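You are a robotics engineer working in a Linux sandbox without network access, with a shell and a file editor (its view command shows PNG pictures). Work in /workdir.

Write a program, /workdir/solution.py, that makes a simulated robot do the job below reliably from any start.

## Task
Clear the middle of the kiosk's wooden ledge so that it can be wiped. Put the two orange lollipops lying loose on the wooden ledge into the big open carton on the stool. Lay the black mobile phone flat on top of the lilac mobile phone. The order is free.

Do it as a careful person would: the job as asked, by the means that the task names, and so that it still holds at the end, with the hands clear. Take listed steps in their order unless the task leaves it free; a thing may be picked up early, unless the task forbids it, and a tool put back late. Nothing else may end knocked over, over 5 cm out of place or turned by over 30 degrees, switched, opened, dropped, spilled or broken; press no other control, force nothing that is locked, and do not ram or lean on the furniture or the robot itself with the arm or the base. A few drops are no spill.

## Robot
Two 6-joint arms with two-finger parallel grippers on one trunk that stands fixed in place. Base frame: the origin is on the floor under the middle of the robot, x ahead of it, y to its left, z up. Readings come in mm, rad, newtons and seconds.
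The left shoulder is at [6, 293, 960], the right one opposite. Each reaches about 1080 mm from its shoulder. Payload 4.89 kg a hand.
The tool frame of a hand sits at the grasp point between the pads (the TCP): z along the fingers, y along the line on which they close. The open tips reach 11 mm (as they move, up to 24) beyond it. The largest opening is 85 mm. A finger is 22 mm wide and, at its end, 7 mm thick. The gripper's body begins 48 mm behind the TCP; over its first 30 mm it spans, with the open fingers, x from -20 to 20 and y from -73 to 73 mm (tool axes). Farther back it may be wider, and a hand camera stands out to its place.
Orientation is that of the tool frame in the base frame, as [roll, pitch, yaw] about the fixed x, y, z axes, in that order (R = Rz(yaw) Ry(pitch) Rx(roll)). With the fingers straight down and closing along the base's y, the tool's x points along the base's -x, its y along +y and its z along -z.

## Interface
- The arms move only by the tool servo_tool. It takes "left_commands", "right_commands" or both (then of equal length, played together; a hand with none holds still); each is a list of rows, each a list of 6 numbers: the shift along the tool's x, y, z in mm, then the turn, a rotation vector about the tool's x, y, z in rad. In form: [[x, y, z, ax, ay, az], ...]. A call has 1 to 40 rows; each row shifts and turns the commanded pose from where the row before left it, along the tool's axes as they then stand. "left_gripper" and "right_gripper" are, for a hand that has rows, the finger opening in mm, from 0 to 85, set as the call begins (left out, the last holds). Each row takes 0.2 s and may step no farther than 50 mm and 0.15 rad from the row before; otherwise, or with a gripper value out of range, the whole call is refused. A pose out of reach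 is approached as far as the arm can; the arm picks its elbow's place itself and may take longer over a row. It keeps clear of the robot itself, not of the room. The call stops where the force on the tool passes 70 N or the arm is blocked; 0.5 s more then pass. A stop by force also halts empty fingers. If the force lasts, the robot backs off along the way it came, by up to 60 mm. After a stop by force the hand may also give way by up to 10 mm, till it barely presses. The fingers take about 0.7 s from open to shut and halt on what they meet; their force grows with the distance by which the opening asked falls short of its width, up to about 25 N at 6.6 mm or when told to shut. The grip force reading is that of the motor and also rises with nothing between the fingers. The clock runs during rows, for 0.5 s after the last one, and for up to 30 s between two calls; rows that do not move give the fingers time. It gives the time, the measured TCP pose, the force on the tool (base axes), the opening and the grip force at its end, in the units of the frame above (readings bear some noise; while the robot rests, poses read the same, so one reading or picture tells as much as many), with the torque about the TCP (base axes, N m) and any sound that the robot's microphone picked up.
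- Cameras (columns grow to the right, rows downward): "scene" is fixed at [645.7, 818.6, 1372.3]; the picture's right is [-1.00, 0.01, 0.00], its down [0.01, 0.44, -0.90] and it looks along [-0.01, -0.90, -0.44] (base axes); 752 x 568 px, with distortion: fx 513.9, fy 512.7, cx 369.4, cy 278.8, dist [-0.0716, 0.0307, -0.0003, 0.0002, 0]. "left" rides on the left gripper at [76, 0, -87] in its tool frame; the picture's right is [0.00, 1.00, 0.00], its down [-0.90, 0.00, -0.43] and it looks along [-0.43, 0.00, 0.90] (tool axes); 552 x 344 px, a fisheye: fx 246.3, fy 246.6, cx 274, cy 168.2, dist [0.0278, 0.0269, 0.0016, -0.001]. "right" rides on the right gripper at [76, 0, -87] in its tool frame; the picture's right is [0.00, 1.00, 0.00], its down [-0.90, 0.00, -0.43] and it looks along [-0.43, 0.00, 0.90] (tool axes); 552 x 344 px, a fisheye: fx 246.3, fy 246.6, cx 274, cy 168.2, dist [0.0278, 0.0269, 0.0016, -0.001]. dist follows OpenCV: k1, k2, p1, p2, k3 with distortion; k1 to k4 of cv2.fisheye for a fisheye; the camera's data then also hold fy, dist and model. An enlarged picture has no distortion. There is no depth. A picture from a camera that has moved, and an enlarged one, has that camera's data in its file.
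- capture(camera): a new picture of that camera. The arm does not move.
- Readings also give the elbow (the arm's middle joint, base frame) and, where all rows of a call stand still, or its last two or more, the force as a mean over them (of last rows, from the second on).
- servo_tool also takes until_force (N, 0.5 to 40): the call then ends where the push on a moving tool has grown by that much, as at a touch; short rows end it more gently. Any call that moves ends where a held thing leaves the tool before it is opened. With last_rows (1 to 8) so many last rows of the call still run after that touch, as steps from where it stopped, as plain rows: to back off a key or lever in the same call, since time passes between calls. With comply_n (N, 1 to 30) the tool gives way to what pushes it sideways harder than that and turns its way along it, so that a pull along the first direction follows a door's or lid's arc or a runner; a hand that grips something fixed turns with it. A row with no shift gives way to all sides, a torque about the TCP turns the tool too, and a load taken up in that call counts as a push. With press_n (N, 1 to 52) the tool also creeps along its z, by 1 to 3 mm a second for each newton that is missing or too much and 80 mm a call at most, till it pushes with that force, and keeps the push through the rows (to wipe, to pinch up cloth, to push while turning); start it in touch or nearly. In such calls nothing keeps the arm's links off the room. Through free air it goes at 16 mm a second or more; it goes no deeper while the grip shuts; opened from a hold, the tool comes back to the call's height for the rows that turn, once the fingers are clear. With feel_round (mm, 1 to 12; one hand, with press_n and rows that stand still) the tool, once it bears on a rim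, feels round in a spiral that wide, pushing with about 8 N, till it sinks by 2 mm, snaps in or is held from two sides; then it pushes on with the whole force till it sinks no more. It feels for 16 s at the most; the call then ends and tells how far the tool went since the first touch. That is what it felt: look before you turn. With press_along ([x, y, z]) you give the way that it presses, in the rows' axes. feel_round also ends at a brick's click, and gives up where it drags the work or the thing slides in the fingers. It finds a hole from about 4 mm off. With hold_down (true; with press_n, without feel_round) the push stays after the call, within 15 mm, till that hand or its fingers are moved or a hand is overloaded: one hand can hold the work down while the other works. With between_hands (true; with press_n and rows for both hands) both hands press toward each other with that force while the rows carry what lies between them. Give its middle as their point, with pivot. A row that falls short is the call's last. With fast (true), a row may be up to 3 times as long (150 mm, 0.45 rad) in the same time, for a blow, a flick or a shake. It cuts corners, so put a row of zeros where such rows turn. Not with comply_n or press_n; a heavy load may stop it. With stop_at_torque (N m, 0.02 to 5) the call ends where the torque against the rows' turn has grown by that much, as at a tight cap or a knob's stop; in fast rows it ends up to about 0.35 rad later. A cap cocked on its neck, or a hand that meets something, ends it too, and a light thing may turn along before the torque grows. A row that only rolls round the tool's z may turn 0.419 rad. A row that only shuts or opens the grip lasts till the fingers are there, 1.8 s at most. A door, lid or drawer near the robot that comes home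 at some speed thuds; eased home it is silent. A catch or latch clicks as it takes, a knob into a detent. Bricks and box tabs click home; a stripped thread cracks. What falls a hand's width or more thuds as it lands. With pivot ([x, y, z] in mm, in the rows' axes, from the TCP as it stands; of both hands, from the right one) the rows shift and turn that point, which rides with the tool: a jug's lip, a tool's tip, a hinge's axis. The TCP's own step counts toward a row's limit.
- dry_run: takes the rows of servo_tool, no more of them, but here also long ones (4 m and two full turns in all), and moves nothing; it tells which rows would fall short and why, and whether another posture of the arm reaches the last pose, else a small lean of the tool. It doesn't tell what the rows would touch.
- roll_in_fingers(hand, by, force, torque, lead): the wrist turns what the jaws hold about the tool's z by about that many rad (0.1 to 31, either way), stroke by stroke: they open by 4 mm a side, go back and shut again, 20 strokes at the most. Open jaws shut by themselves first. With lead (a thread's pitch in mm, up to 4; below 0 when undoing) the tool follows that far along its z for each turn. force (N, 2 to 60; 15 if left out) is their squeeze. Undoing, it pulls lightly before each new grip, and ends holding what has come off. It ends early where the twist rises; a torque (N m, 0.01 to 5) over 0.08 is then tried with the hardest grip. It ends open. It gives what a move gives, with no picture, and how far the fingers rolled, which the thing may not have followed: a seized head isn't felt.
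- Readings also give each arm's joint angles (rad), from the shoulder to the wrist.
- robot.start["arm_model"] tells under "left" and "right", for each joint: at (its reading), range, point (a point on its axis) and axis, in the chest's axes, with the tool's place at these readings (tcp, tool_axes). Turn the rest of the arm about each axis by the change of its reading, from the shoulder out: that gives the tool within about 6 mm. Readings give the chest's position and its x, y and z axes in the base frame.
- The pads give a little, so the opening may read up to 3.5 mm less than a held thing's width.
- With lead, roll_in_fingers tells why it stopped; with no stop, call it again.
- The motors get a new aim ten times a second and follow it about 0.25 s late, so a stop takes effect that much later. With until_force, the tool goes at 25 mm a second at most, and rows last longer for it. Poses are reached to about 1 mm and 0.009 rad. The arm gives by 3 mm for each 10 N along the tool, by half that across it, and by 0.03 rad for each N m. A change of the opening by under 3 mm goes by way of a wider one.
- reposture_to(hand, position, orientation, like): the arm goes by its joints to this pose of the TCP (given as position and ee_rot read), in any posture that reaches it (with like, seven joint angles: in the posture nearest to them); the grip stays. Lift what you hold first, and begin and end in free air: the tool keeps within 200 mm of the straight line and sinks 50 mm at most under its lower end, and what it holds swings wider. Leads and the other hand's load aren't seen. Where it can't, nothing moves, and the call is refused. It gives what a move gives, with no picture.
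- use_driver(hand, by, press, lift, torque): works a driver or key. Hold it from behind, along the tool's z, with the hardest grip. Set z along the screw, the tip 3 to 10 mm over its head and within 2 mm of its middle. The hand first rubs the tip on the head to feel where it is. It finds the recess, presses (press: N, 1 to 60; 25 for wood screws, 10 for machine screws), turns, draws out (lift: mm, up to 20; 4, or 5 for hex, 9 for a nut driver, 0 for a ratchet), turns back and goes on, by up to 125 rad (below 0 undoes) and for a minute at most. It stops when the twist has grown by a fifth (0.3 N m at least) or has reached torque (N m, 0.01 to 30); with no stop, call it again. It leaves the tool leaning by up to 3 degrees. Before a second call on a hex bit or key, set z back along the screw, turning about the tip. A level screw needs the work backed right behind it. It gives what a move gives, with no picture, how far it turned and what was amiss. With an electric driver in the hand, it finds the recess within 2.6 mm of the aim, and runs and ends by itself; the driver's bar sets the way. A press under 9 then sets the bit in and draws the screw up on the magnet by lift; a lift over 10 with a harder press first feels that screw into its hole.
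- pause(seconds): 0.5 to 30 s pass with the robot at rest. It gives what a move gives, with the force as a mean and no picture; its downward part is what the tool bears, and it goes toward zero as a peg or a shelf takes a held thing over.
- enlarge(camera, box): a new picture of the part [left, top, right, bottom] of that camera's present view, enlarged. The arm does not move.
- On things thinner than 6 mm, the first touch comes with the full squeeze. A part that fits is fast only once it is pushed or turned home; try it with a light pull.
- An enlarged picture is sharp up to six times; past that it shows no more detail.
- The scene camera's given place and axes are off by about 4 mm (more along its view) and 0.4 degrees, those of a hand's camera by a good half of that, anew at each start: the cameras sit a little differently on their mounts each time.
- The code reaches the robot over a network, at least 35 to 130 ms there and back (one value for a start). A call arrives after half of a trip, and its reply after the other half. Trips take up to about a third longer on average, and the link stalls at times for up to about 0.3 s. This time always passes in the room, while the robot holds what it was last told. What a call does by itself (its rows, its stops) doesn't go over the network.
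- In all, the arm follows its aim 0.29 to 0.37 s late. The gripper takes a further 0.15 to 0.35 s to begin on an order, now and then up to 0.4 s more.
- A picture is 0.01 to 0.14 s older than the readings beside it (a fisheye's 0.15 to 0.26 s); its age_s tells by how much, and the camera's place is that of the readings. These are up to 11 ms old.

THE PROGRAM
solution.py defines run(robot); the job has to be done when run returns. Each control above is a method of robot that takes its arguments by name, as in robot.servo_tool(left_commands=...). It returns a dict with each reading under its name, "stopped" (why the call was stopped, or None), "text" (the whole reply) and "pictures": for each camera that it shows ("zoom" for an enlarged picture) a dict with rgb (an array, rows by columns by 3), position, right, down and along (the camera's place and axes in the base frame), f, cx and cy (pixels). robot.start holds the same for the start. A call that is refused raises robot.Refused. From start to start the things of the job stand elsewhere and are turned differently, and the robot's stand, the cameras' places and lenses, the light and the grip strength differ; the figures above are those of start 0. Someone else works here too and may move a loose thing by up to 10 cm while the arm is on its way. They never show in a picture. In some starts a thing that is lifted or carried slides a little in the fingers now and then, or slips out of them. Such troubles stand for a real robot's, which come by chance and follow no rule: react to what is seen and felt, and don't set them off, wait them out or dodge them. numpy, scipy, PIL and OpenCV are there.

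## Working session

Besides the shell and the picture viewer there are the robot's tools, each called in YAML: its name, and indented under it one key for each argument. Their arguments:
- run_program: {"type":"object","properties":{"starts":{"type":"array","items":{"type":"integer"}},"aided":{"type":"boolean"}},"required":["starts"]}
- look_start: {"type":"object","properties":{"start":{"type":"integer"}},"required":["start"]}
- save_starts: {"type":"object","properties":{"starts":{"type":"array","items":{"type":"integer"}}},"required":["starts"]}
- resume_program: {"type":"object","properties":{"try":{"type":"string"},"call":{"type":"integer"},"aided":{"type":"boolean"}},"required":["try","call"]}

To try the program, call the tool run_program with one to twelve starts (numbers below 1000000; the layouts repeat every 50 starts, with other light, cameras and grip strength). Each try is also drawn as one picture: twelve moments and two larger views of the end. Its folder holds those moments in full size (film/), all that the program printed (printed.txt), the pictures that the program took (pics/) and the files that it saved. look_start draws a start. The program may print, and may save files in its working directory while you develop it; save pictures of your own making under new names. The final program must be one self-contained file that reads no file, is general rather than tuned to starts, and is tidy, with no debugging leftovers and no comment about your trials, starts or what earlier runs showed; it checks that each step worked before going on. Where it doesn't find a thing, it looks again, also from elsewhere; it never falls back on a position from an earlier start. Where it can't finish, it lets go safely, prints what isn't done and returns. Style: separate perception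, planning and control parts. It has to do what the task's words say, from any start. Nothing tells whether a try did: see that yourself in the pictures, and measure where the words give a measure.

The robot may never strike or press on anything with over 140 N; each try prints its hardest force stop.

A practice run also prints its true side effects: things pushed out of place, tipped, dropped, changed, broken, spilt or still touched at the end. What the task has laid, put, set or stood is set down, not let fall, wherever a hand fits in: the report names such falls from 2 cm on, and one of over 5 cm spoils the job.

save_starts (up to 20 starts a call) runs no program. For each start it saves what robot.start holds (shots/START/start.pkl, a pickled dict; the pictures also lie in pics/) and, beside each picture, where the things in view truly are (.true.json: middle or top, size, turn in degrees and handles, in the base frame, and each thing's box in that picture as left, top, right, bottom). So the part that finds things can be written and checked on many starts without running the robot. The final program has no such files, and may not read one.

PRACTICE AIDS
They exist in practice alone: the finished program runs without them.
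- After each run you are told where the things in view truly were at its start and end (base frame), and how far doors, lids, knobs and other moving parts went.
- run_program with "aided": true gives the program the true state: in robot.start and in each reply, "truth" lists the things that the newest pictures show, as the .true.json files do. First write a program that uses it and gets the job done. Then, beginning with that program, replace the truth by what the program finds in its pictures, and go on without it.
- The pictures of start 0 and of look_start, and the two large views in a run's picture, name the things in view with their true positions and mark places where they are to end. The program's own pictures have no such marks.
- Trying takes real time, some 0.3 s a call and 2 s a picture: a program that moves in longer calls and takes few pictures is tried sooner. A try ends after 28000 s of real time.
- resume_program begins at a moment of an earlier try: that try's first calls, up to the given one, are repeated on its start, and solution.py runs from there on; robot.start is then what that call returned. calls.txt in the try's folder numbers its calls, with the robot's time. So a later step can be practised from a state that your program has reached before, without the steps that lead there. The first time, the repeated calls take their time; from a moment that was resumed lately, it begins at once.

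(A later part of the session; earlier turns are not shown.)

```bash
cd /workdir && cat src/d_plans.py
```

```text
# ---- Ways from pose to pose ----------------------------------------------------------

def straight_path(start, end, step=25.0, turn=0.1):
    """Poses from after the start up to the end, along a straight line."""
    spin = Rotation.from_matrix(start.axes.T @ end.axes).as_rotvec()
    count = int(max(length(end.position - start.position) / step, length(spin) / turn)) + 1
    shares = np.linspace(0, 1, count + 1)[1:, None]
    return Pose(start.position + shares * (end.position - start.position),
                start.axes @ Rotation.from_rotvec(shares * spin).as_matrix())


def joint_path(arm, start, end, step=25.0, turn=0.12):
    """Poses from after the start up to the end, with all joints turning evenly."""
    first, last = arm.joints(start)[0], arm.joints(end)[0]
    probe = arm.pose(np.linspace(first, last, 21))
    shifts = length(np.diff(probe.position, axis=0))
    turns = Rotation.from_matrix(np.swapaxes(probe.axes[:-1], 1, 2) @ probe.axes[1:]).magnitude()
    count = int(20 * max(shifts.max() / step, turns.max() / turn)) + 1
    return arm.pose(np.linspace(first, last, count + 1)[1:])


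def raised(arm, pose, rise, retreat=0.0):
    """The pose moved up, and toward the shoulder by the retreat or by as much more as the reach asks."""
    inward = at_height((arm.base * arm.mirror - pose.position)[:2], 0.0)
    for extra in np.arange(0.0, 200.0, 3.0):
        moved = pose.shifted(rise * UP + (retreat + extra) * inward / length(inward))
        if arm.joints(moved)[1] > 5.0:
            break
    return moved


def plan_route(arm, start, end, opening, obstacles, load=None):
    """A free way as a list of legs: direct, or else by rising and drawing back at one or both ends."""
    def room(path):
        return clearance(arm, path, opening, obstacles, load, spare=0.0)

    needed = min(2.0, np.maximum(room(Pose.joined([start[None], end[None]])), -8.0).min() - 0.7)
    detours = [(0, 0), (LEDGE_Z + 75, 0), (LEDGE_Z + 120, 0), (LEDGE_Z + 160, 0), (LEDGE_Z + 160, 60),
               (LEDGE_Z + 200, 150)]
    for out, back in sorted(itertools.product(range(len(detours)), repeat=2), key=sum):
        leaving, arriving = detour_poses(arm, start, *detours[out]), detour_poses(arm, end, *detours[back])[::-1]

        def legs(step):
            return ([straight_path(a, b, step) for a, b in zip(leaving, leaving[1:])]
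                    + [joint_path(arm, leaving[-1], arriving[0], step, 0.004 * step)]
                    + [straight_path(a, b, step) for a, b in zip(arriving, arriving[1:])])

        if all(room(Pose.joined(legs(step))).min() >= needed for step in (32.0, 6.0)):
            return legs(32.0)
    return None


def detour_poses(arm, pose, height, retreat):
    poses = [pose]
    if height > pose.position[2]:
        poses.append(raised(arm, pose, height - pose.position[2]))
    if retreat:
        poses.append(raised(arm, poses[-1], 0.0, retreat))
    return poses


def parking_pose(arm, now):
    """A high pose on the arm's own side, with the hand rolled as it is now."""
    roll = np.clip(arm.joints(now)[0][5], -2.8, 2.8)
    return arm.pose(np.array([-0.25, -0.15, 1.4, 1.25, np.pi / 2, roll]))


def plan_view(arm, now, place, obstacles, opening=FULL_OPENING):
    """A pose, near in joint angles, whose camera is at or a little short of the place and looks down."""
    heading, lean, short = combinations(np.arange(-40, 41, 5) * DEG, np.array([25, 30, 36, 42]) * DEG,
                                        [0.0, 20.0, 40.0, 70.0, 100.0])
    axes = leaning_axes(heading, lean, True)
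    poses = Pose(place - np.outer(short, (1, 0, 0)) - axes @ CAMERA_BODY.mean(axis=0), axes)
    roll = arm.joints(poses)[0][:, 5]
    cost = (short / 20 + lean / (8 * DEG) + np.abs(heading) / (10 * DEG) + np.abs(roll - arm.joints(now)[0][5]) / 6
            + 10 * (np.abs(roll) > arm.roll_limit - 4 * DEG))
    best = cheapest(cost, clearance(arm, poses, opening, obstacles, spare=12.0) > 10.0)
    return None if best is None else poses[best]


def cheapest(cost, allowed):
    """The index of the allowed choice with the least cost, or None."""
    return int(np.argmin(np.where(allowed, cost, np.inf))) if np.any(allowed) else None


def descent_room(arm, poses, opening, obstacles, rise, load=None):
    """The least room on the way straight down to each pose."""
    room = clearance(arm, poses, opening, obstacles, load)
    for height in np.linspace(rise, 0, int(rise / 40) + 1, endpoint=False):
        free = room > 0
        room[free] = np.minimum(room[free],
                                clearance(arm, poses[free].shifted(height * UP), opening, obstacles, load, 4.0))
    return room


@dataclass
class Grasp:
    """Where the fingers close: at this pose, their tips just clear the support once they hold the thing."""
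    arm: Arm
    pose: Pose
    opening: float           # on the way in
    width: float             # of the thing


def moved_along(pose, origin, target, turn):
    """The pose(s) carried along with a thing that goes from the origin to the target (x, y) and turns."""
    spin = Rotation.from_rotvec(np.multiply.outer(turn, UP)).as_matrix()
    lever = pose.position - at_height(origin, 0.0)
    return Pose(at_height(target, 0.0) + (spin @ lever[..., None])[..., 0], spin @ pose.axes)


TIP_GAP = 0.6                # between the closed fingertips and the support


def lowest_tip(axes, opening):
    """How far the lowest fingertip corner lies above the TCP (below 0: under it)."""
    return (tip_reach(opening) * axes[..., 2, 2] - FINGER_HALF_WIDTH * np.abs(axes[..., 2, 0])
            - (opening / 2 + 7) * np.abs(axes[..., 2, 1]))


# ---- Lollipops -----------------------------------------------------------------------

RELEASE_GAP = 10.0           # by how much the fingers open to let go
CARTON_GIVE = 12.0           # how far a wall of the carton may be brushed aside where there is no other way


def plan_lollipop_grasp(arm, now, lollipop, scene):
    """The best grasp and its cost: round the ball where there is room, else on the stick, past the frill."""
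    others = obstacles_of(scene, without=[lollipop])
    ball, stick = lollipop_obstacles(lollipop)
    holds = [(0.0, 2 * BALL_RADIUS, 46.0, np.arange(-30, 31, 15) * DEG, stick, 0.0)]
    holds += [(along, 2 * STICK_RADIUS, 20.0, [0.0], ball, along / 12) for along in (37.0, 42.0, 48.0)]
    outward = np.arctan2(*(lollipop.ball - (arm.base * arm.mirror)[:2])[::-1])
    found = []
    for along, width, opening, skews, own_part, handicap in holds:
        heading, lean, skew, side = combinations(outward + np.arange(-45, 46, 15) * DEG, np.arange(0, 46, 4) * DEG,
                                                 skews, [-1.0, 1.0])
        z = leaning_axes(heading, lean, False)[..., 2]
        y = side[:, None] * np.cross(z, at_height(unit(lollipop.yaw + skew), 0.0))
        y /= length(y)[:, None]
        axes = np.stack([np.cross(y, z), y, z], axis=-1)
        spot = lollipop.point(along)
        lowest = np.minimum(lowest_tip(axes, width), lowest_tip(axes, opening))
        advance = (lollipop.bottom + TIP_GAP - lowest - spot[2]) / z[:, 2]
        poses = Pose(spot + advance[:, None] * z, axes)
        depth = tip_reach(width) + advance
        room = np.minimum(descent_room(arm, poses.shifted(5 * UP), opening, others, 40.0),
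                          clearance(arm, poses, width, [own_part]) + 1.0)
        roll = arm.joints(poses)[0][:, 5]
        cost = (handicap - depth / 2 - np.minimum(room, 5.0) + lean / (15 * DEG) + np.abs(skew) / (30 * DEG)
                + np.abs(roll - arm.joints(now)[0][5]) / 2 + 3 * (np.abs(roll) > arm.roll_limit - 5 * DEG))
        best = cheapest(cost, (room > 2.0) & (depth > 3.0))
        if best is not None:
            found.append((cost[best], Grasp(arm, poses[best], opening, width)))
    return min(found, key=lambda pair: pair[0], default=(np.inf, None))


def lollipop_spheres(lollipop):
    """The ball and beads along the stick, one (x, y, z, radius) a row."""
    along = np.linspace(0, STICK_LENGTH, 8)
    return at_height(lollipop.point(along), np.where(along > 0, STICK_RADIUS, BALL_RADIUS))


def roomiest_wrist_poses(arm, carton, walls):
    """For each lean of the hand and each place along the carton's floor, the pose midway between the walls."""
    along, forward, outward, across = combinations(np.arange(45.0, 151.0, 15.0), np.arange(-21, 22, 7) * DEG,
                                                   np.arange(0, 41, 5) * DEG, np.arange(-110.0, 80.0, 3.0))
    own_side = -arm.mirror[1]
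    axes = leaning_axes(np.arctan2(own_side * outward, forward), np.hypot(outward, forward), True)
    spots = carton.centre + turned(np.stack([along, own_side * across], axis=-1), carton.yaw)
    poses = Pose(at_height(spots, CARTON_FLOOR_Z + 5) - tip_reach(BALL_RADIUS) * axes[..., 2], axes)
    room = wrist_clearance(arm, poses, walls).reshape(-1, len(np.unique(across)))
    best = np.arange(len(room)) * room.shape[1] + room.argmax(axis=1)
    return poses[best[room.max(axis=1) > 0]]


def plan_lollipop_laying(arm, now, opening, load, scene, blocked=()):
    """The pose in which the held lollipop rests on the free part of the carton's floor, or None.

    The wrist only just fits between the walls, so the lollipop is turned and rolled to suit it.
    The hand keeps away from the places where it was blocked before.
    """
    walls = carton_obstacles(scene.carton, -CARTON_GIVE, thickness=120.0)
    wrists = roomiest_wrist_poses(arm, scene.carton, walls)
    index, spin = combinations(np.arange(len(wrists)), np.arange(0, 360, 15) * DEG)
    axes = wrists.axes[index] @ Rotation.from_rotvec(np.outer(spin, UP)).as_matrix()
    undersides = axes[:, 2] @ load[:, :3].T - load[:, 3]
    lowest = np.minimum(undersides.min(axis=1), lowest_tip(axes, opening))
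    poses = Pose(at_height(wrists.position[index, :2], CARTON_FLOOR_Z - lowest), axes)
    fall = np.maximum(undersides[:, 0], undersides.mean(axis=1) - 6.0) - lowest
    poses, fall = poses[fall < 11.0], fall[fall < 11.0]
    lying = [replace(part, radius=part.radius + 5) for other in scene.in_carton for part in lollipop_obstacles(other)]
    lying += [Rod(place, place, 20.0) for place in blocked]
    room = descent_room(arm, poses, opening + RELEASE_GAP, walls, 60.0, load)
    roll = np.abs(arm.joints(poses)[0][:, 5] - arm.joints(now)[0][5])
    best = cheapest(fall / 2 + roll - room,
                    (room > 0) & (clearance(arm, poses, opening + RELEASE_GAP, lying, load) > 0))
    return None if best is None else poses[best]


# ---- The phone -----------------------------------------------------------------------

PHONE_LEANS = np.arange(12, 49, 3) * DEG
PHONE_HOLD_BACK = 6.0        # the fingertips' low corners lie this far short of the phone's middle
PHONE_RELEASE_OPENING = 80.0
PHONE_LIFT = 24.0


@dataclass
class Laying:
    """A way to lay the held phone on the lilac one. The cost grows as the two are less in line."""
    lean: float
    camera_ahead: bool
    pose: Pose
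    roll: float
    cost: float


def phone_spheres(phone):
    """Points round the lower and the upper edge, one (x, y, z, 0) a row."""
    return at_height(np.concatenate([phone_outline(phone.centre, phone.yaw, z) for z in (phone.bottom, phone.top)]), 0)


def lies_on(upper, lower):
    return upper.bottom > lower.top - 0.5 and length(upper.centre - lower.centre) < 18.0


def holding_pose(centre, heading, bottom, lean, camera_ahead):
    """The pose(s) of a hand that holds a level phone by its long sides."""
    tips = at_height(centre - PHONE_HOLD_BACK * unit(heading), bottom + TIP_GAP)
    return tips_at(tips, heading, lean, camera_ahead, PHONE_SIZE[1] - 1)


def plan_layings(arm, scene):
    """For each way of holding the phone, the best laying on either side of the wrist's dead angle."""
    lilac = scene.lilac
    obstacles = obstacles_of(scene, without=[scene.black, lilac])
    skews = np.array([0, 2, 4, 6, 9, 12, 16, 21, 27, 34, 42, 51, 62, 75, 90]) * DEG
    skew, aside = combinations(np.concatenate([skews, -skews[1:]]), [0.0, 3.0, 5.0, 7.0, 9.0, 11.0, 14.0])
    cost = np.abs(skew) / DEG + aside * 0.7
    skew, aside, cost = (values[np.argsort(cost)] for values in (skew, aside, cost))
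    heading = wrapped(lilac.yaw + skew - 15 * DEG, np.pi) + 15 * DEG
    centre = lilac.centre + np.outer(aside, (0, 1))
    outline = phone_outline(centre, heading, lilac.top + 1)
    fits = free_space(outline, np.zeros(outline.shape[1]), obstacles) > 2.0
    layings = []
    for lean, camera_ahead in itertools.product(PHONE_LEANS, (False, True)):
        poses = holding_pose(centre, heading, lilac.top, lean, camera_ahead)
        free = fits & (descent_room(arm, poses, PHONE_RELEASE_OPENING, obstacles, PHONE_LIFT - PHONE_THICKNESS) > 0)
        roll = arm.joints(poses)[0][:, 5]
        for branch in (roll < 0, roll >= 0):
            best = cheapest(cost, free & branch)
            if best is not None:
                layings.append(Laying(lean, camera_ahead, poses[best], roll[best], cost[best]))
    return sorted(layings, key=lambda laying: laying.cost + laying.lean / (8 * DEG))


def can_take(arm, poses, laying, obstacles):
    """Whether a phone can be taken up in these poses and brought to the laying."""
    possible = np.abs(arm.joints(poses)[0][:, 5] - laying.roll) < np.pi
    possible[possible] = descent_room(arm, poses[possible], FULL_OPENING, obstacles, PHONE_LIFT) > 0
    return possible


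def plan_phone_grasp(arm, scene, layings):
    """A grasp of the black phone where it lies and the laying that goes with it, or None."""
    phone = scene.black
    sunk = replace(scene.lilac, bottom=LEDGE_Z - 3.0)       # a fingertip may come to rest on the lilac phone
    obstacles = obstacles_of(replace(scene, black=None, lilac=sunk))
    tilt = Rotation.from_rotvec([phone.slope[1], -phone.slope[0], 0.0]).as_matrix()
    for laying in layings:
        level = holding_pose(np.zeros(2), phone.yaw + np.array([0, np.pi]), 0.0, laying.lean, laying.camera_ahead)
        poses = Pose(at_height(phone.centre, phone.bottom) + level.position @ tilt.T, tilt @ level.axes)
        poses = poses.shifted(np.outer(np.maximum(0.0, LEDGE_Z + TIP_GAP - poses.position[:, 2]
                                                  - lowest_tip(poses.axes, PHONE_SIZE[1])), UP))
        for index in np.flatnonzero(can_take(arm, poses, laying, obstacles)):
            return Grasp(arm, poses[index], FULL_OPENING, PHONE_SIZE[1]), laying
    return None


@dataclass
class Stroke:
    """Both fingertips press on the phone and slide it over the ledge along this path."""
    arm: Arm
    opening: float
    path: Pose


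# Fingertips that are closer together turn the phone less readily: (opening, mm of sliding for each degree).
STROKE_OPENINGS = ((85.0, 0.9), (65.0, 1.9), (45.0, 3.2))


class SlidePlanner:
    """Plans strokes that bring the black phone to where it can be taken up."""

    GRID = np.array([8.0, 12.0, 5 * DEG])
    EFFORT = np.array([8.0, 12.0, 7.0])      # of one grid step in x, y and heading
    CHANGE_OF_ARM = 12.0

    def __init__(self, taker, scene, layings):
        ledge = scene.ledge
        steps = (np.arange(ledge.front + 55, ledge.back - 54, self.GRID[0]),
                 np.arange(ledge.right + 60, ledge.right + LEDGE_BARE_LENGTH - 40, self.GRID[1]),
                 np.arange(-100 * DEG, 140 * DEG, self.GRID[2]))
        x, y, self.heading = combinations(*steps)
        self.centre = np.stack([x, y], axis=-1)
        self.obstacles = obstacles_of(scene, without=[scene.black])
        notes = Block.between((ledge.front, ledge.back), ledge.right + np.array([LEDGE_BARE_LENGTH, LEDGE_OPEN_LENGTH]),
                              (LEDGE_Z, LEDGE_Z + 12), 0.0)
        self.in_the_way = [part for part in self.obstacles if part.bounds()[1][2] > LEDGE_Z] + [notes]
        self.room = self._phone_room(self.centre, self.heading)
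        takeable = np.zeros(len(x), bool)
        for laying in layings:
            open_cases = np.flatnonzero(~takeable & (self.room > 4.0))
            poses = holding_pose(self.centre[open_cases], self.heading[open_cases], LEDGE_Z,
                                 laying.lean, laying.camera_ahead)
            takeable[open_cases] = can_take(taker, poses, laying, self.obstacles)
        takeable = takeable.reshape([len(values) for values in steps])
        self.possible = takeable.any()
        depth = distance_transform_edt(takeable, sampling=self.EFFORT)
        self.remaining = (distance_transform_edt(depth < min(11.0, depth.max()), sampling=self.EFFORT)
                          - np.minimum(depth, 20.0)).ravel()

    def _phone_room(self, centre, heading):
        outline = phone_outline(centre, heading, LEDGE_Z + 4)
        return free_space(outline, np.zeros(outline.shape[1]), self.in_the_way)

    def plan(self, arms, phone, visited):
        """The stroke that leaves the least to do, or None. It shuns places that led nowhere before."""
        if not self.possible:
            return None
        travel, turn = length(self.centre - phone.centre), wrapped(self.heading - phone.yaw, np.pi)
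        cost = self.remaining + 0.08 * travel
        for earlier in visited + [phone]:
            apart = np.hypot(length(self.centre - earlier.centre), 80 * wrapped(self.heading - earlier.yaw, np.pi))
            cost = cost + np.maximum(0, np.where(self.remaining > 0, 30, 10) - apart)
        least_travel = np.maximum(8.0, STROKE_OPENINGS[0][1] * np.abs(turn) / DEG)
        worth_trying = (self.room > 4.0) & (travel >= least_travel) & (travel < 150)
        choices = sorted((cost[end] + rank * self.CHANGE_OF_ARM, rank, end)
                         for rank in range(len(arms)) for end in np.flatnonzero(worth_trying))
        presses = [[self._presses(arm, phone, opening) for opening, _ in STROKE_OPENINGS] for arm in arms]
        for _, rank, end in choices:
            for (opening, need), starts in zip(STROKE_OPENINGS, presses[rank]):
                if len(starts) and travel[end] >= need * abs(turn[end]) / DEG:
                    path = self._stroke_path(arms[rank], phone, self.centre[end], turn[end], opening, starts)
                    if path is not None:
                        return Stroke(arms[rank], opening, path)
        return None

    def _presses(self, arm, phone, opening):
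        """The free poses with both fingertips well on the phone's face, the most central and upright first."""
        outward = np.arctan2(*(phone.centre - (arm.base * arm.mirror)[:2])[::-1])
        short, lean, heading, camera_ahead = combinations(
            [0.0, 12.0, 24.0], np.arange(12, 53, 5) * DEG, outward + np.arange(-63, 64, 7) * DEG, [False, True])
        middle = phone.centre - short[:, None] * unit(heading)
        span = (opening / 2 + 3.5) * unit(heading + np.pi / 2)
        tips = turned(np.stack([middle - span, middle + span]) - phone.centre, -phone.yaw)
        poses = tips_at(at_height(middle, LEDGE_Z + PHONE_THICKNESS), heading, lean, camera_ahead, opening)
        poses = poses[np.all(np.abs(tips) < PHONE_SIZE / 2 - 8, axis=(0, 2))]
        return poses[descent_room(arm, poses, opening, self.obstacles, 15.0) > 0]

    def _stroke_path(self, arm, phone, centre, turn, opening, starts):
        def carried(poses, share):
            middle = phone.centre + np.multiply.outer(share, centre - phone.centre)
            return moved_along(poses, phone.centre, middle, share * turn)

        starts = starts[arm.reaches(carried(starts, 1.0))]
        if not len(starts):
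            return None
        shares = np.linspace(0, 1, int(max(length(centre - phone.centre) / 5, abs(turn) / 0.04)) + 2)
        room = self._phone_room(phone.centre + np.outer(shares, centre - phone.centre), phone.yaw + shares * turn)
        if room.min() < min(3.0, room[0] - 0.5):
            return None
        for index in np.flatnonzero(descent_room(arm, carried(starts, 1.0), opening, self.obstacles, 15.0) > 0):
            path = carried(starts[index], shares)
            smooth = np.abs(np.diff(arm.joints(path)[0][:, 5])).max() < 1.0
            if smooth and clearance(arm, path, opening, self.obstacles).min() > 0:
                return path
        return None


def plan_phone_step(taker, other, scene, visited):
    """A grasp with its laying, or else a stroke that leads toward one, or None.

    The phones are laid the less in line, the more strokes it has taken or if there is no other way.
    """
    layings = plan_layings(taker, scene)
    least = min((laying.cost for laying in layings), default=0.0)
    for allowance in (7.0 + 5.0 * max(0, len(visited) - 2), 100.0):
        good = [laying for laying in layings if laying.cost <= least + allowance]
        plan = (plan_phone_grasp(taker, scene, good)
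                or SlidePlanner(taker, scene, good).plan([taker, other], scene.black, visited))
        if plan:
            return plan
    return None
```

```bash
cd /workdir && cat src/e_control.py; cat dev/harness.py
```

```text
# ======================================================================================
# Control
# ======================================================================================

class Trouble(Exception):
    """A step did not work. The job lets go, looks again and tries anew."""


@dataclass
class Held:
    """A thing in the fingers: its outline as spheres in the tool frame, its width, and where it was taken."""
    spheres: np.ndarray
    width: float
    taken_at: Pose


class Hand:
    """Moves one arm and its gripper, and keeps their latest readings."""

    MAX_ROWS = 40
    TOUCH_FORCE = 4.0

    def __init__(self, robot, name):
        self.robot, self.name = robot, name
        self.arm = Arm(name, robot.start)
        self.held = None
        self._read(robot.start)
        self.aim = self.pose
        self.camera_offset = measure_camera_offset(robot.start["pictures"][name], self.pose, self.opening)

    def _read(self, reply):
        self.pose = Pose(np.array(reply[f"{self.name}_position"], float),
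                         Rotation.from_euler("xyz", reply[f"{self.name}_ee_rot"]).as_matrix())
        self.opening = float(np.clip(reply[f"{self.name}_grip_width"], 0, FULL_OPENING))

    def _check_grip(self):
        if self.held and self.opening < 0.6 * self.held.width:
            self.held = None
            raise Trouble("the held thing slipped out of the fingers")

    def follow(self, path, opening=None, **options):
        """Go through the poses, one a row. Gives why the hand stopped short, or None."""
        if opening is not None:
            options[f"{self.name}_gripper"] = float(opening)
        for first in range(0, len(path), self.MAX_ROWS):
            poses = Pose.joined([self.aim[None], path[first:first + self.MAX_ROWS]])
            back = np.swapaxes(poses.axes[:-1], 1, 2)
            rows = np.hstack([(back @ np.diff(poses.position, axis=0)[..., None])[..., 0],
                              Rotation.from_matrix(back @ poses.axes[1:]).as_rotvec()])
            reply = self.robot.servo_tool(**{f"{self.name}_commands": rows.tolist()}, **options)
            self._read(reply)
            self._update_aim(poses[-1], reply["stopped"])
            if reply["stopped"] and self.held:
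                self.rest()
            self._check_grip()
            if reply["stopped"]:
                return reply["stopped"]
        return None

    def _update_aim(self, ordered, stopped):
        """Rows go on from the commanded pose, which the hand only nearly reaches."""
        miss = self.pose.position - ordered.position
        twist = Rotation.from_matrix(ordered.axes.T @ self.pose.axes).as_rotvec()
        if stopped or length(miss) > 3.0 or length(twist) > 0.02:
            self.aim = self.pose
        else:
            self.aim = Pose(ordered.position + miss / 2, ordered.axes @ Rotation.from_rotvec(twist / 2).as_matrix())

    def _go(self, plan_path):
        """Follow a path to its end. A stop that only tells that something has left the fingers is no obstacle."""
        for _ in range(3):
            stopped = self.follow(plan_path())
            if not stopped:
                return
            if "left the tool" not in stopped:
                break
        raise Trouble(f"the {self.name} hand was {stopped}")

    def move(self, pose, step=25.0):
        """Go straight to the pose."""
        self._go(lambda: straight_path(self.aim, pose, step))

    def rise(self, height, step=25.0):
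        self.move(raised(self.arm, self.aim, height), step)

    def travel(self, pose, obstacles):
        """Go to the pose by a way that is free."""
        def free_path():
            legs = plan_route(self.arm, self.aim, pose, self.opening, obstacles, self.held and self.held.spheres)
            if legs is None:
                raise Trouble(f"no free way for the {self.name} hand")
            return Pose.joined([part for leg in legs for part in (leg, leg[-1:])])

        self._go(free_path)

    def lower(self, pose, beyond=4.0, force=TOUCH_FORCE, step=2.5):
        """Feel down toward the pose. Gives how far above it the hand touched, or None if it did not."""
        stopped = self.follow(straight_path(self.aim, pose.shifted(-beyond * UP), step), until_force=force)
        return self.pose.position[2] - pose.position[2] if stopped else None

    def set_fingers(self, opening):
        """Open or close the fingers and wait till they stand still."""
        if abs(self.opening - opening) < 2.0:
            return
        self.follow(self.aim[None], opening)
        for _ in range(4):
            before = self.opening
            if abs(self.opening - opening) < 1.0:
                return
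            self.rest()
            if abs(self.opening - before) < 0.6:
                return

    def release(self, opening, ease=1.5):
        """Let go of what has been set down, easing off first so that it does not spring away."""
        self.held = None
        self.rise(ease)
        self.set_fingers(min(opening, FULL_OPENING))

    def rest(self):
        self._read(self.robot.pause(seconds=0.5))
        self._check_grip()

    def look(self):
        """A picture taken once the arm has settled."""
        self.rest()
        picture = self.robot.capture(camera=self.name)["pictures"][self.name]
        view = View(picture, self.pose, self.opening, self.camera_offset)
        if self.held:
            view.hide(self.pose.to_base(sphere_outline(self.held.spheres)))
        return view


class Job:
    """The steps of the job, each checked before the next."""

    HOVER = 50.0
    MOST_STEPS = 14
    MOST_TROUBLES = 5

    def __init__(self, robot):
        self.troubles = (Trouble, robot.Refused)
        self.hands = {name: Hand(robot, name) for name in ("left", "right")}
        self.hand = self.hands["right"]      # the one at work
        self.scene = Scene()
        self.slid_from = []                  # where the black phone lay before each stroke
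        self.missed_at = []                  # where a close look did not show the thing

    # ---- Getting about and looking ---------------------------------------------------

    def use(self, name):
        """Work with this hand, with the other one out of its way."""
        if self.hand is not self.hands[name]:
            self.park()
            self.hand = self.hands[name]

    def park(self):
        self.hand.travel(parking_pose(self.hand.arm, self.hand.aim), obstacles_of(self.scene))
        return True

    def views_from(self, places):
        """Look down from one place after the other, as far as the camera can get there."""
        hand = self.hand
        for place in places:
            obstacles = obstacles_of(self.scene)
            pose = plan_view(hand.arm, hand.aim, np.array(place, float), obstacles)
            if pose is not None:
                hand.travel(pose, obstacles)
                if not hand.held:
                    hand.set_fingers(FULL_OPENING)
                yield hand.look()

    def locate_furniture(self):
        scene = self.scene
        self.use("left")
        places = (660, 50, 1330), (560, 120, 1360), (620, -40, 1300)
        scene.carton = next(filter(None, map(find_carton, self.views_from(places))), None)
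        if scene.carton is None:
            raise Trouble("the carton was not found")
        places = at_height(scene.carton.centre + [(340, -40), (300, -120), (300, 60)], LEDGE_Z + 280)
        scene.ledge = next(filter(None, map(find_ledge, self.views_from(places))), None)
        if scene.ledge is None:
            raise Trouble("the ledge was not found")
        return True

    def survey_carton(self, enough):
        """Look into the carton, and from other places for as long as something is missing."""
        scene = self.scene
        spots = scene.carton.centre + turned([(130, 0), (60, 50), (150, -40), (-60, 0)], scene.carton.yaw)
        for view in self.views_from(at_height(spots, CARTON_RIM_Z + np.array([260, 190, 190, 190]))):
            scene.carton = refit_carton(view, scene.carton) or find_carton(view) or scene.carton
            if not self.hand.held:           # a load hides the floor
                scene.in_carton = find_lollipops(view, floor_grid(scene.carton), CARTON_FLOOR_Z)
            if enough():
                return True
        return False

    def survey_ledge(self, middle, enough):
        """Look at the ledge this far from its right end, and from other places for as long as something is missing."""
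        scene, ledge = self.scene, self.scene.ledge
        offsets = np.array([(50, 0, 260), (50, 110, 220), (50, -70, 220), (0, 40, 310)])
        for view in self.views_from(offsets + (ledge.front, ledge.right + middle, LEDGE_Z)):
            scene.lollipops = find_lollipops(view, ledge_grid(ledge), LEDGE_Z)
            scene.lilac = find_lilac_phone(view, ledge) or scene.lilac
            scene.black = find_black_phone(view, ledge, scene.lilac)
            if enough():
                return True
        return False

    # ---- Taking hold and letting go --------------------------------------------------

    def come_down(self, pose, opening, clear_above, in_place, tolerance=4.0):
        """Feel down to the pose, looking before and after whether the thing is still in place.

        If a new survey leads back to where such a look missed the thing, the survey is believed.
        Gives how far above the pose the fingers touched.
        """
        hand = self.hand
        confirmed = any(length(place - pose.position) < 8.0 for place in self.missed_at)
        hand.travel(raised(hand.arm, pose, self.HOVER), obstacles_of(self.scene))
        hand.set_fingers(opening)
        if confirmed or in_place(hand.look()):
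            hand.move(raised(hand.arm, pose, clear_above + 8), step=12.0)
            touch = hand.lower(pose) or 0.0
            if touch > tolerance:
                raise Trouble("a finger came down on something")
            if confirmed or in_place(hand.look()):
                return touch
        self.missed_at.append(pose.position)
        raise Trouble("the thing is no longer where it was seen")

    def take(self, grasp, height, outline, in_place):
        """Close the fingers on a thing of this height, with their tips just off the ledge."""
        hand = self.hand
        closing_reach = max(0.0, lowest_tip(grasp.pose.axes, grasp.opening) - lowest_tip(grasp.pose.axes, grasp.width))
        touch = self.come_down(grasp.pose.shifted(-(closing_reach + TIP_GAP) * UP), grasp.opening, height, in_place)
        hand.move(grasp.pose.shifted(touch * UP))
        hand.set_fingers(0.0)
        if not max(grasp.width - 6.0, grasp.width / 2) < hand.opening < grasp.width + 4.0:
            hand.set_fingers(grasp.opening)
            raise Trouble("the fingers did not close on the thing")
        hand.held = Held(at_height(hand.pose.to_tool(outline[:, :3]), outline[:, 3]), hand.opening, hand.aim)

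    def let_go(self):
        """Put back whatever is held, and lift the fingers clear."""
        hand = self.hand
        if hand.pose.position[2] < LEDGE_Z:
            hand.rise(CARTON_RIM_Z + 70 - hand.pose.position[2])
        if hand.held:
            hand.travel(raised(hand.arm, hand.held.taken_at, PHONE_LIFT), obstacles_of(self.scene))
            hand.lower(hand.held.taken_at)
            hand.release(hand.opening + RELEASE_GAP)
        if hand.pose.position[2] < LEDGE_Z + 60:
            hand.rise(30.0, step=10.0)

    # ---- Lollipops -------------------------------------------------------------------

    def lollipop_step(self):
        """Put one more lollipop into the carton. Gives True once both are seen to lie there."""
        def all_seen():
            return len(scene.lollipops) + len(scene.in_carton) >= LOLLIPOP_COUNT

        scene = self.scene
        self.use("left")
        self.survey_carton(lambda: True)
        if not (self.survey_ledge(370, all_seen) or scene.lollipops or self.survey_carton(all_seen)):
            raise Trouble("a lollipop is neither on the ledge nor in the carton")
        if not scene.lollipops:
            return True
        self.take_lollipop()
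        self.lay_lollipop()
        return False

    def take_lollipop(self):
        scene = self.scene
        for hand in self.hands.values():
            options = [(*plan_lollipop_grasp(hand.arm, hand.aim, one, scene), one) for one in scene.lollipops]
            _, grasp, lollipop = min(options, key=lambda option: option[0])
            if grasp is not None:
                self.use(hand.name)
                self.take(grasp, 2 * BALL_RADIUS, lollipop_spheres(lollipop),
                          lambda view: shows_lollipop(view, lollipop))
                scene.lollipops = [other for other in scene.lollipops if other is not lollipop]
                return
        raise Trouble("no hand can get at a lollipop")

    def lay_lollipop(self):
        """Set the held lollipop down on the carton's floor. If the carton is not as expected, it is surveyed anew."""
        hand, scene = self.hand, self.scene
        blocked = []
        for just_surveyed in (False, True, True):
            laying = plan_lollipop_laying(hand.arm, hand.aim, hand.opening, hand.held.spheres, scene, blocked)
            if laying is None:
                break
            above = laying.shifted((CARTON_RIM_Z - CARTON_FLOOR_Z + 40) * UP)
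            hand.travel(above, obstacles_of(scene))
            if just_surveyed or shows_carton(hand.look(), scene.carton):
                touch = hand.lower(laying, beyond=-25.0, force=20.0, step=10.0) or hand.lower(laying, beyond=15.0)
                if touch is not None and touch < 12.0:
                    hand.release(hand.opening + RELEASE_GAP)
                    hand.rise(30.0, step=10.0)
                    hand.move(above, step=32.0)
                    return
                blocked.append(laying.position)
                hand.move(above, step=32.0)
            self.survey_carton(lambda: True)
        raise Trouble("the hand did not get down to the carton's floor")

    # ---- The phone -------------------------------------------------------------------

    def phone_step(self):
        """Slide or carry the black phone once. Gives True once it is seen to lie on the lilac one."""
        scene = self.scene
        self.use("right")
        if not self.survey_ledge(150, lambda: scene.black and scene.lilac):
            raise Trouble("a phone was not found")
        if lies_on(scene.black, scene.lilac):
            return True
        plan = plan_phone_step(self.hands["right"].arm, self.hands["left"].arm, scene, self.slid_from)
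        if plan is None:
            raise Trouble("the black phone cannot be brought onto the lilac one")
        if isinstance(plan, Stroke):
            self.slide_phone(plan)
        else:
            self.carry_phone(*plan)
        return False

    def slide_phone(self, stroke):
        self.use(stroke.arm.name)
        hand, phone = self.hand, self.scene.black
        propped = 2 * (phone.bottom - LEDGE_Z)
        touch = self.come_down(stroke.path[0], stroke.opening, propped, lambda view: shows_phone(view, phone),
                               tolerance=propped + 4.0)
        self.slid_from.append(phone)
        hand.follow(stroke.path[[0, 0, 0, *range(len(stroke.path)), -1]].shifted(touch * UP),
                    press_n=14.0, press_along=(-UP @ hand.aim.axes).tolist())
        hand.aim = hand.pose
        self.scene.black = None
        hand.rise(15.0, step=5.0)

    def carry_phone(self, grasp, laying):
        hand, scene, phone = self.hand, self.scene, self.scene.black
        self.take(grasp, PHONE_THICKNESS, phone_spheres(phone), lambda view: shows_phone(view, phone))
        scene.black = None
        hand.rise(LEDGE_Z + PHONE_LIFT - phone.bottom, step=8.0)
        hand.travel(laying.pose.shifted((PHONE_LIFT - PHONE_THICKNESS) * UP), obstacles_of(scene))
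        if lilac_phone_has_moved(hand.look(), scene.ledge, scene.lilac):
            raise Trouble("the lilac phone is no longer where it was seen")
        if hand.lower(laying.pose, beyond=8.0, force=5.0) is None:
            raise Trouble("the lilac phone was not felt under the black one")
        hand.release(PHONE_RELEASE_OPENING, ease=0.3)
        hand.rise(35.0, step=7.0)

    # ---- The whole -------------------------------------------------------------------

    def persist(self, step):
        """Repeat the step, each time with an empty hand, till it says that it is done or has failed too often."""
        troubles = 0
        for _ in range(self.MOST_STEPS):
            try:
                self.let_go()
                if step():
                    return True
            except self.troubles as trouble:
                print(f"Setback: {trouble}")
                troubles += 1
                if troubles == self.MOST_TROUBLES:
                    break
        return False

    def do(self):
        """Do the job, and give the list of what is not done."""
        undone = {"both orange lollipops are to lie in the carton": self.lollipop_step,
                  "the black phone is to lie on the lilac phone": self.phone_step}
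        if self.persist(self.locate_furniture):
            for _ in range(2):       # one part may have been in the way of the other
                undone = {part: step for part, step in undone.items() if not self.persist(step)}
        self.persist(self.park)
        return list(undone)


def run(robot):
    undone = Job(robot).do()
    print("Not done: " + "; ".join(undone) if undone else "Done: the middle of the ledge is clear.")


# ======================= practice harness (not part of the final program) ==============
import pickle as _pk, time as _tm, sys as _sys
_print=print; _TR=[]
def print(*a):
    t=' '.join(map(str,a)); _TR.append(t)
    if not t.startswith((' ','cpu')): _print(t)
_LOG=[]; _ST={'truth':[], 'known':{}}
class _Rec:
    def __init__(s,r): s._r=r; s.start=r.start; s.Refused=r.Refused
    def __getattr__(s,n):
        f=getattr(s._r,n)
        def g(**k):
            r=f(**k); _ST['n']=_ST.get('n',0)+1
            if n=='capture': _ST['truth']=r.get('truth') or []
            elif n=='servo_tool':
                h='left' if 'left_commands' in k else 'right'; _ST['h']=h
                print('  #%d t%.1f %s rows%d'%(_ST['n'],r['clock'],h,len(k[h+'_commands'])),{a:b for a,b in k.items() if 'commands' not in a and a!='press_along'},r[h+'_position'],'w',r[h+'_grip_width'],'gf',r[h+'_gripper_force'],'F',r[h+'_contact_force'],(r['stopped'] or '')[11:70],[(a,r[a]) for a in r if 'reach' in a or 'sound' in a or 'heard' in a])
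            elif n=='pause':
                x=[(a,r[a]) for a in r if 'sound' in a or 'heard' in a]
                if x: print('  #%d pause'%_ST['n'],x)
            return r
        return g
_look=Hand.look
def _look2(self):
    v=_look(self); v.truth=_ST['truth']; f=_sys._getframe(1); tag=f.f_code.co_name+'<'+f.f_back.f_code.co_name+'<'+f.f_back.f_back.f_code.co_name
    _LOG.append(dict(picture=dict(v.picture),position=self.pose.position,axes=self.pose.axes,opening=self.opening,truth=v.truth,tag=tag,load=self.held and self.held.spheres,call=_ST['n'],hand=self.name,camera_offset=self.camera_offset,found=[]))
    print(' LOOK',len(_LOG)-1,tag,[(t['name'][:3],*t.get('centre',t.get('top')),t.get('yaw'),t.get('tilt')) for t in v.truth if t['name']=='mobile phone' or (t['name']=='lollipop' and t['centre'][1]<380)])
    return v
Hand.look=_look2
def _plain(x):
    if isinstance(x,(list,tuple)): return [_plain(a) for a in x]
    if isinstance(x,(Phone,Lollipop,Carton,Ledge)): return (type(x).__name__,dict(vars(x)))
    return x if isinstance(x,(bool,float,int,np.bool_,np.floating,type(None))) or (isinstance(x,np.ndarray) and x.size<400) else None
def _short(x):
    if isinstance(x,(list,tuple)): return '['+' '.join(map(_short,x))+']'
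    if isinstance(x,(Phone,Lollipop,Carton)):
        d=list(vars(x).values()); return '(%.0f,%.0f,%.1f'%(*d[0],d[1]/DEG)+''.join(',%.0f'%a for a in d[2:3])+')'
    return str(np.round(x,2) if isinstance(x,(np.ndarray,float)) else x)[:80]
def _wrap(n):
    f=globals()[n]
    def g(*a):
        _ST['d']=_ST.get('d',0)+1
        try: r=f(*a)
        finally: _ST['d']-=1
        if _ST['d']==0:
            print('   ',n,_short(r)); _LOG[-1]['found'].append((n,_plain(a[1:]),_plain(r)))
        return r
    globals()[n]=g
for _n in list(globals()):
    if _n.startswith(('find_','shows_','refit_','track_')) or _n.endswith('has_moved'): _wrap(_n)
_run=run
def run(robot):
    try: _run(_Rec(robot))
    except Exception as e:
        import traceback; _TR.append(traceback.format_exc()); print('CRASH',repr(e)[:150])
    finally: _pk.dump(_LOG,open('log.pkl','wb')); print('cpu',_tm.process_time()); open('trace.txt','w').write('\n'.join(_TR).replace('.0,',',').replace('.0)',')'))
```

```bash
cd /workdir && cat runs/028_start159/printed.txt | head -60; cat dev/data.py; cat dev/tr.sh; cat dev/ed.py
```

```text
Setback: a finger came down on something
Setback: a finger came down on something
Setback: the right hand was stopped in row 4 (right hand): the arm was blocked (upper arm on something outside); the commanded pose is now the measured one
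Setback: a finger came down on something
Setback: a finger came down on something
Setback: a finger came down on something
Setback: a finger came down on something
Setback: the fingers did not close on the thing
Setback: the right hand was stopped in row 4 (right hand): the arm was blocked (upper arm on something outside); the commanded pose is now the measured one
Setback: a finger came down on something
Not done: the black phone is to lie on the lilac phone
import pickle,glob,json,re,numpy as np
def offset(s):
    t=json.load(open(f'/workdir/shots/{s%50}/pics/000_scene.true.json'))['things']
    return np.array(t[1]['top'][:2])-[634,36]
def looks(pats):
    for pat in pats:
        for f in sorted(glob.glob(f'/workdir/runs/{pat}/log.pkl')):
            s=int(re.search(r'start(\d+)',f)[1])
            for i,e in enumerate(pickle.load(open(f,'rb'))):
                e.update(start=s,i=i,run=f.split('/')[-2],off=offset(s)); yield e

_C={}
def view(e,G):
    k=(e['run'],e.get('hand') or ('left' if e['position'][1]-e['off'][1]>-100 and not any(w in e['tag'] for w in ('phone',)) or 'lolli' in e['tag'] else 'right'))
    if 'camera_offset' in e: _C[k]=e['camera_offset']
    if k not in _C:
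        st=pickle.load(open(f"/workdir/shots/{e['start']}/start.pkl",'rb')); n=k[1]
        _C[k]=G['measure_camera_offset'](st['pictures'][n],G['Pose'](np.array(st[n+'_position']),G['Rotation'].from_euler('xyz',st[n+'_ee_rot']).as_matrix()),85.)
    return G['View'](e['picture'],G['Pose'](e['position'],e['axes']),e['opening'],_C[k])
# usage: tr.sh run firstLOOK lastLOOK [lol|mob]   (drops the other kind from the truth)
k=${4:-none}; [ $k = lol ] && d=mob || d=lol; [ $k = none ] && d=xxx
awk -v a=" LOOK $2 " -v b=" LOOK $3 " 'index($0,a)==1{p=1} p{print} index($0,b)==1{getline; print; exit}' /workdir/runs/$1/trace.txt | sed -e "s/('$d[^)]*)\(, \)\?//g; s/ \[\]$//; s/(left hand): \|(right hand): //; s/the force on the tool changed.*muc[h a]*/TOUCH/; s/<persist//; s/views_from<//; s/'//g" | ( [ $k = lol ] && grep -v "find_lilac\|find_black" || cat ) | cut -c1-190
def sub(f,a,b):
    f='/workdir/src/'+{'a':'a_common.py','b':'b_perception.py','c':'c_planning.py','d':'d_plans.py','e':'e_control.py'}[f]
    s=open(f).read(); assert s.count(a)==1,(f,a,s.count(a)); open(f,'w').write(s.replace(a,b))
def cut(f,a,b,new):
    "replace from the start of a up to the start of b"
    f='/workdir/src/'+{'a':'a_common.py','b':'b_perception.py','c':'c_planning.py','d':'d_plans.py','e':'e_control.py'}[f]
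    s=open(f).read(); assert s.count(a)==1,(f,a,s.count(a)); i=s.index(a); j=s.index(b,i) if b else len(s); open(f,'w').write(s[:i]+new+s[j:])
```

```bash
cd /workdir && grep -n "LOOK" runs/028_start159/trace.txt | cut -c1-90 | head -30; 
```

```text
3: LOOK 0 views_from<locate_furniture<persist [('lol', 984, 191, 939, -15, 8), ('lol', 965
6: LOOK 1 views_from<locate_furniture<persist [('lol', 984, 191, 939, -15, 8), ('lol', 965
9: LOOK 2 views_from<survey_carton<lollipop_step [('lol', 984, 191, 939, -15, 8), ('lol', 
13: LOOK 3 views_from<survey_ledge<lollipop_step [('lol', 984, 191, 939, -15, 8), ('lol', 
19: LOOK 4 come_down<take<take_lollipop [('lol', 984, 191, 939, -15, 8), ('lol', 965, 148,
23: LOOK 5 come_down<take<take_lollipop [('lol', 984, 191, 939, -15, 8), ('lol', 965, 148,
28: LOOK 6 lay_lollipop<lollipop_step<persist [('lol', 682, 85, 1040, 105, 23), ('lol', 96
38: LOOK 7 views_from<survey_carton<lollipop_step [('lol', 686, 87, 694, 109, 46), ('lol',
42: LOOK 8 views_from<survey_ledge<lollipop_step [('lol', 686, 87, 694, 109, 46), ('lol', 
48: LOOK 9 come_down<take<take_lollipop [('lol', 686, 87, 694, 109, 46), ('lol', 965, 148,
52: LOOK 10 come_down<take<take_lollipop [('lol', 686, 87, 694, 109, 46), ('lol', 965, 148
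57: LOOK 11 lay_lollipop<lollipop_step<persist [('lol', 686, 87, 694, 109, 46), ('lol', 76
67: LOOK 12 views_from<survey_carton<lollipop_step [('lol', 686, 87, 694, 109, 46), ('lol'
71: LOOK 13 views_from<survey_ledge<lollipop_step [('lol', 686, 87, 694, 109, 46), ('lol',
77: LOOK 14 views_from<survey_ledge<phone_step [('lol', 686, 87, 694, 109, 46), ('lol', 76
83: LOOK 15 come_down<slide_phone<phone_step [('lol', 686, 87, 694, 109, 46), ('lol', 769,
87: LOOK 16 come_down<slide_phone<phone_step [('lol', 686, 87, 694, 109, 46), ('lol', 769,
94: LOOK 17 views_from<survey_ledge<phone_step [('lol', 686, 87, 694, 109, 46), ('lol', 76
99: LOOK 18 come_down<take<carry_phone [('lol', 686, 87, 694, 109, 46), ('lol', 769, 47, 6
106: LOOK 19 views_from<survey_ledge<phone_step [('lol', 686, 87, 694, 109, 46), ('lol', 7
111: LOOK 20 come_down<take<carry_phone [('lol', 686, 87, 694, 109, 46), ('lol', 769, 48, 
119: LOOK 21 views_from<survey_ledge<phone_step [('lol', 686, 87, 694, 109, 46), ('lol', 7
124: LOOK 22 come_down<take<carry_phone [('lol', 686, 87, 694, 109, 46), ('lol', 770, 48, 
131: LOOK 23 views_from<survey_ledge<phone_step [('lol', 686, 88, 694, 109, 46), ('lol', 7
136: LOOK 24 come_down<take<carry_phone [('lol', 686, 88, 694, 109, 46), ('lol', 770, 48, 
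143: LOOK 25 views_from<survey_ledge<phone_step [('lol', 686, 88, 694, 109, 46), ('lol', 7
148: LOOK 26 come_down<take<carry_phone [('lol', 686, 88, 694, 109, 46), ('lol', 770, 48, 
155: LOOK 27 views_from<survey_ledge<phone_step [('lol', 686, 88, 694, 109, 46), ('lol', 7
160: LOOK 28 come_down<take<carry_phone [('lol', 686, 88, 694, 109, 46), ('lol', 770, 48, 
167: LOOK 29 views_from<survey_ledge<phone_step [('lol', 686, 88, 694, 109, 46), ('lol', 7
```

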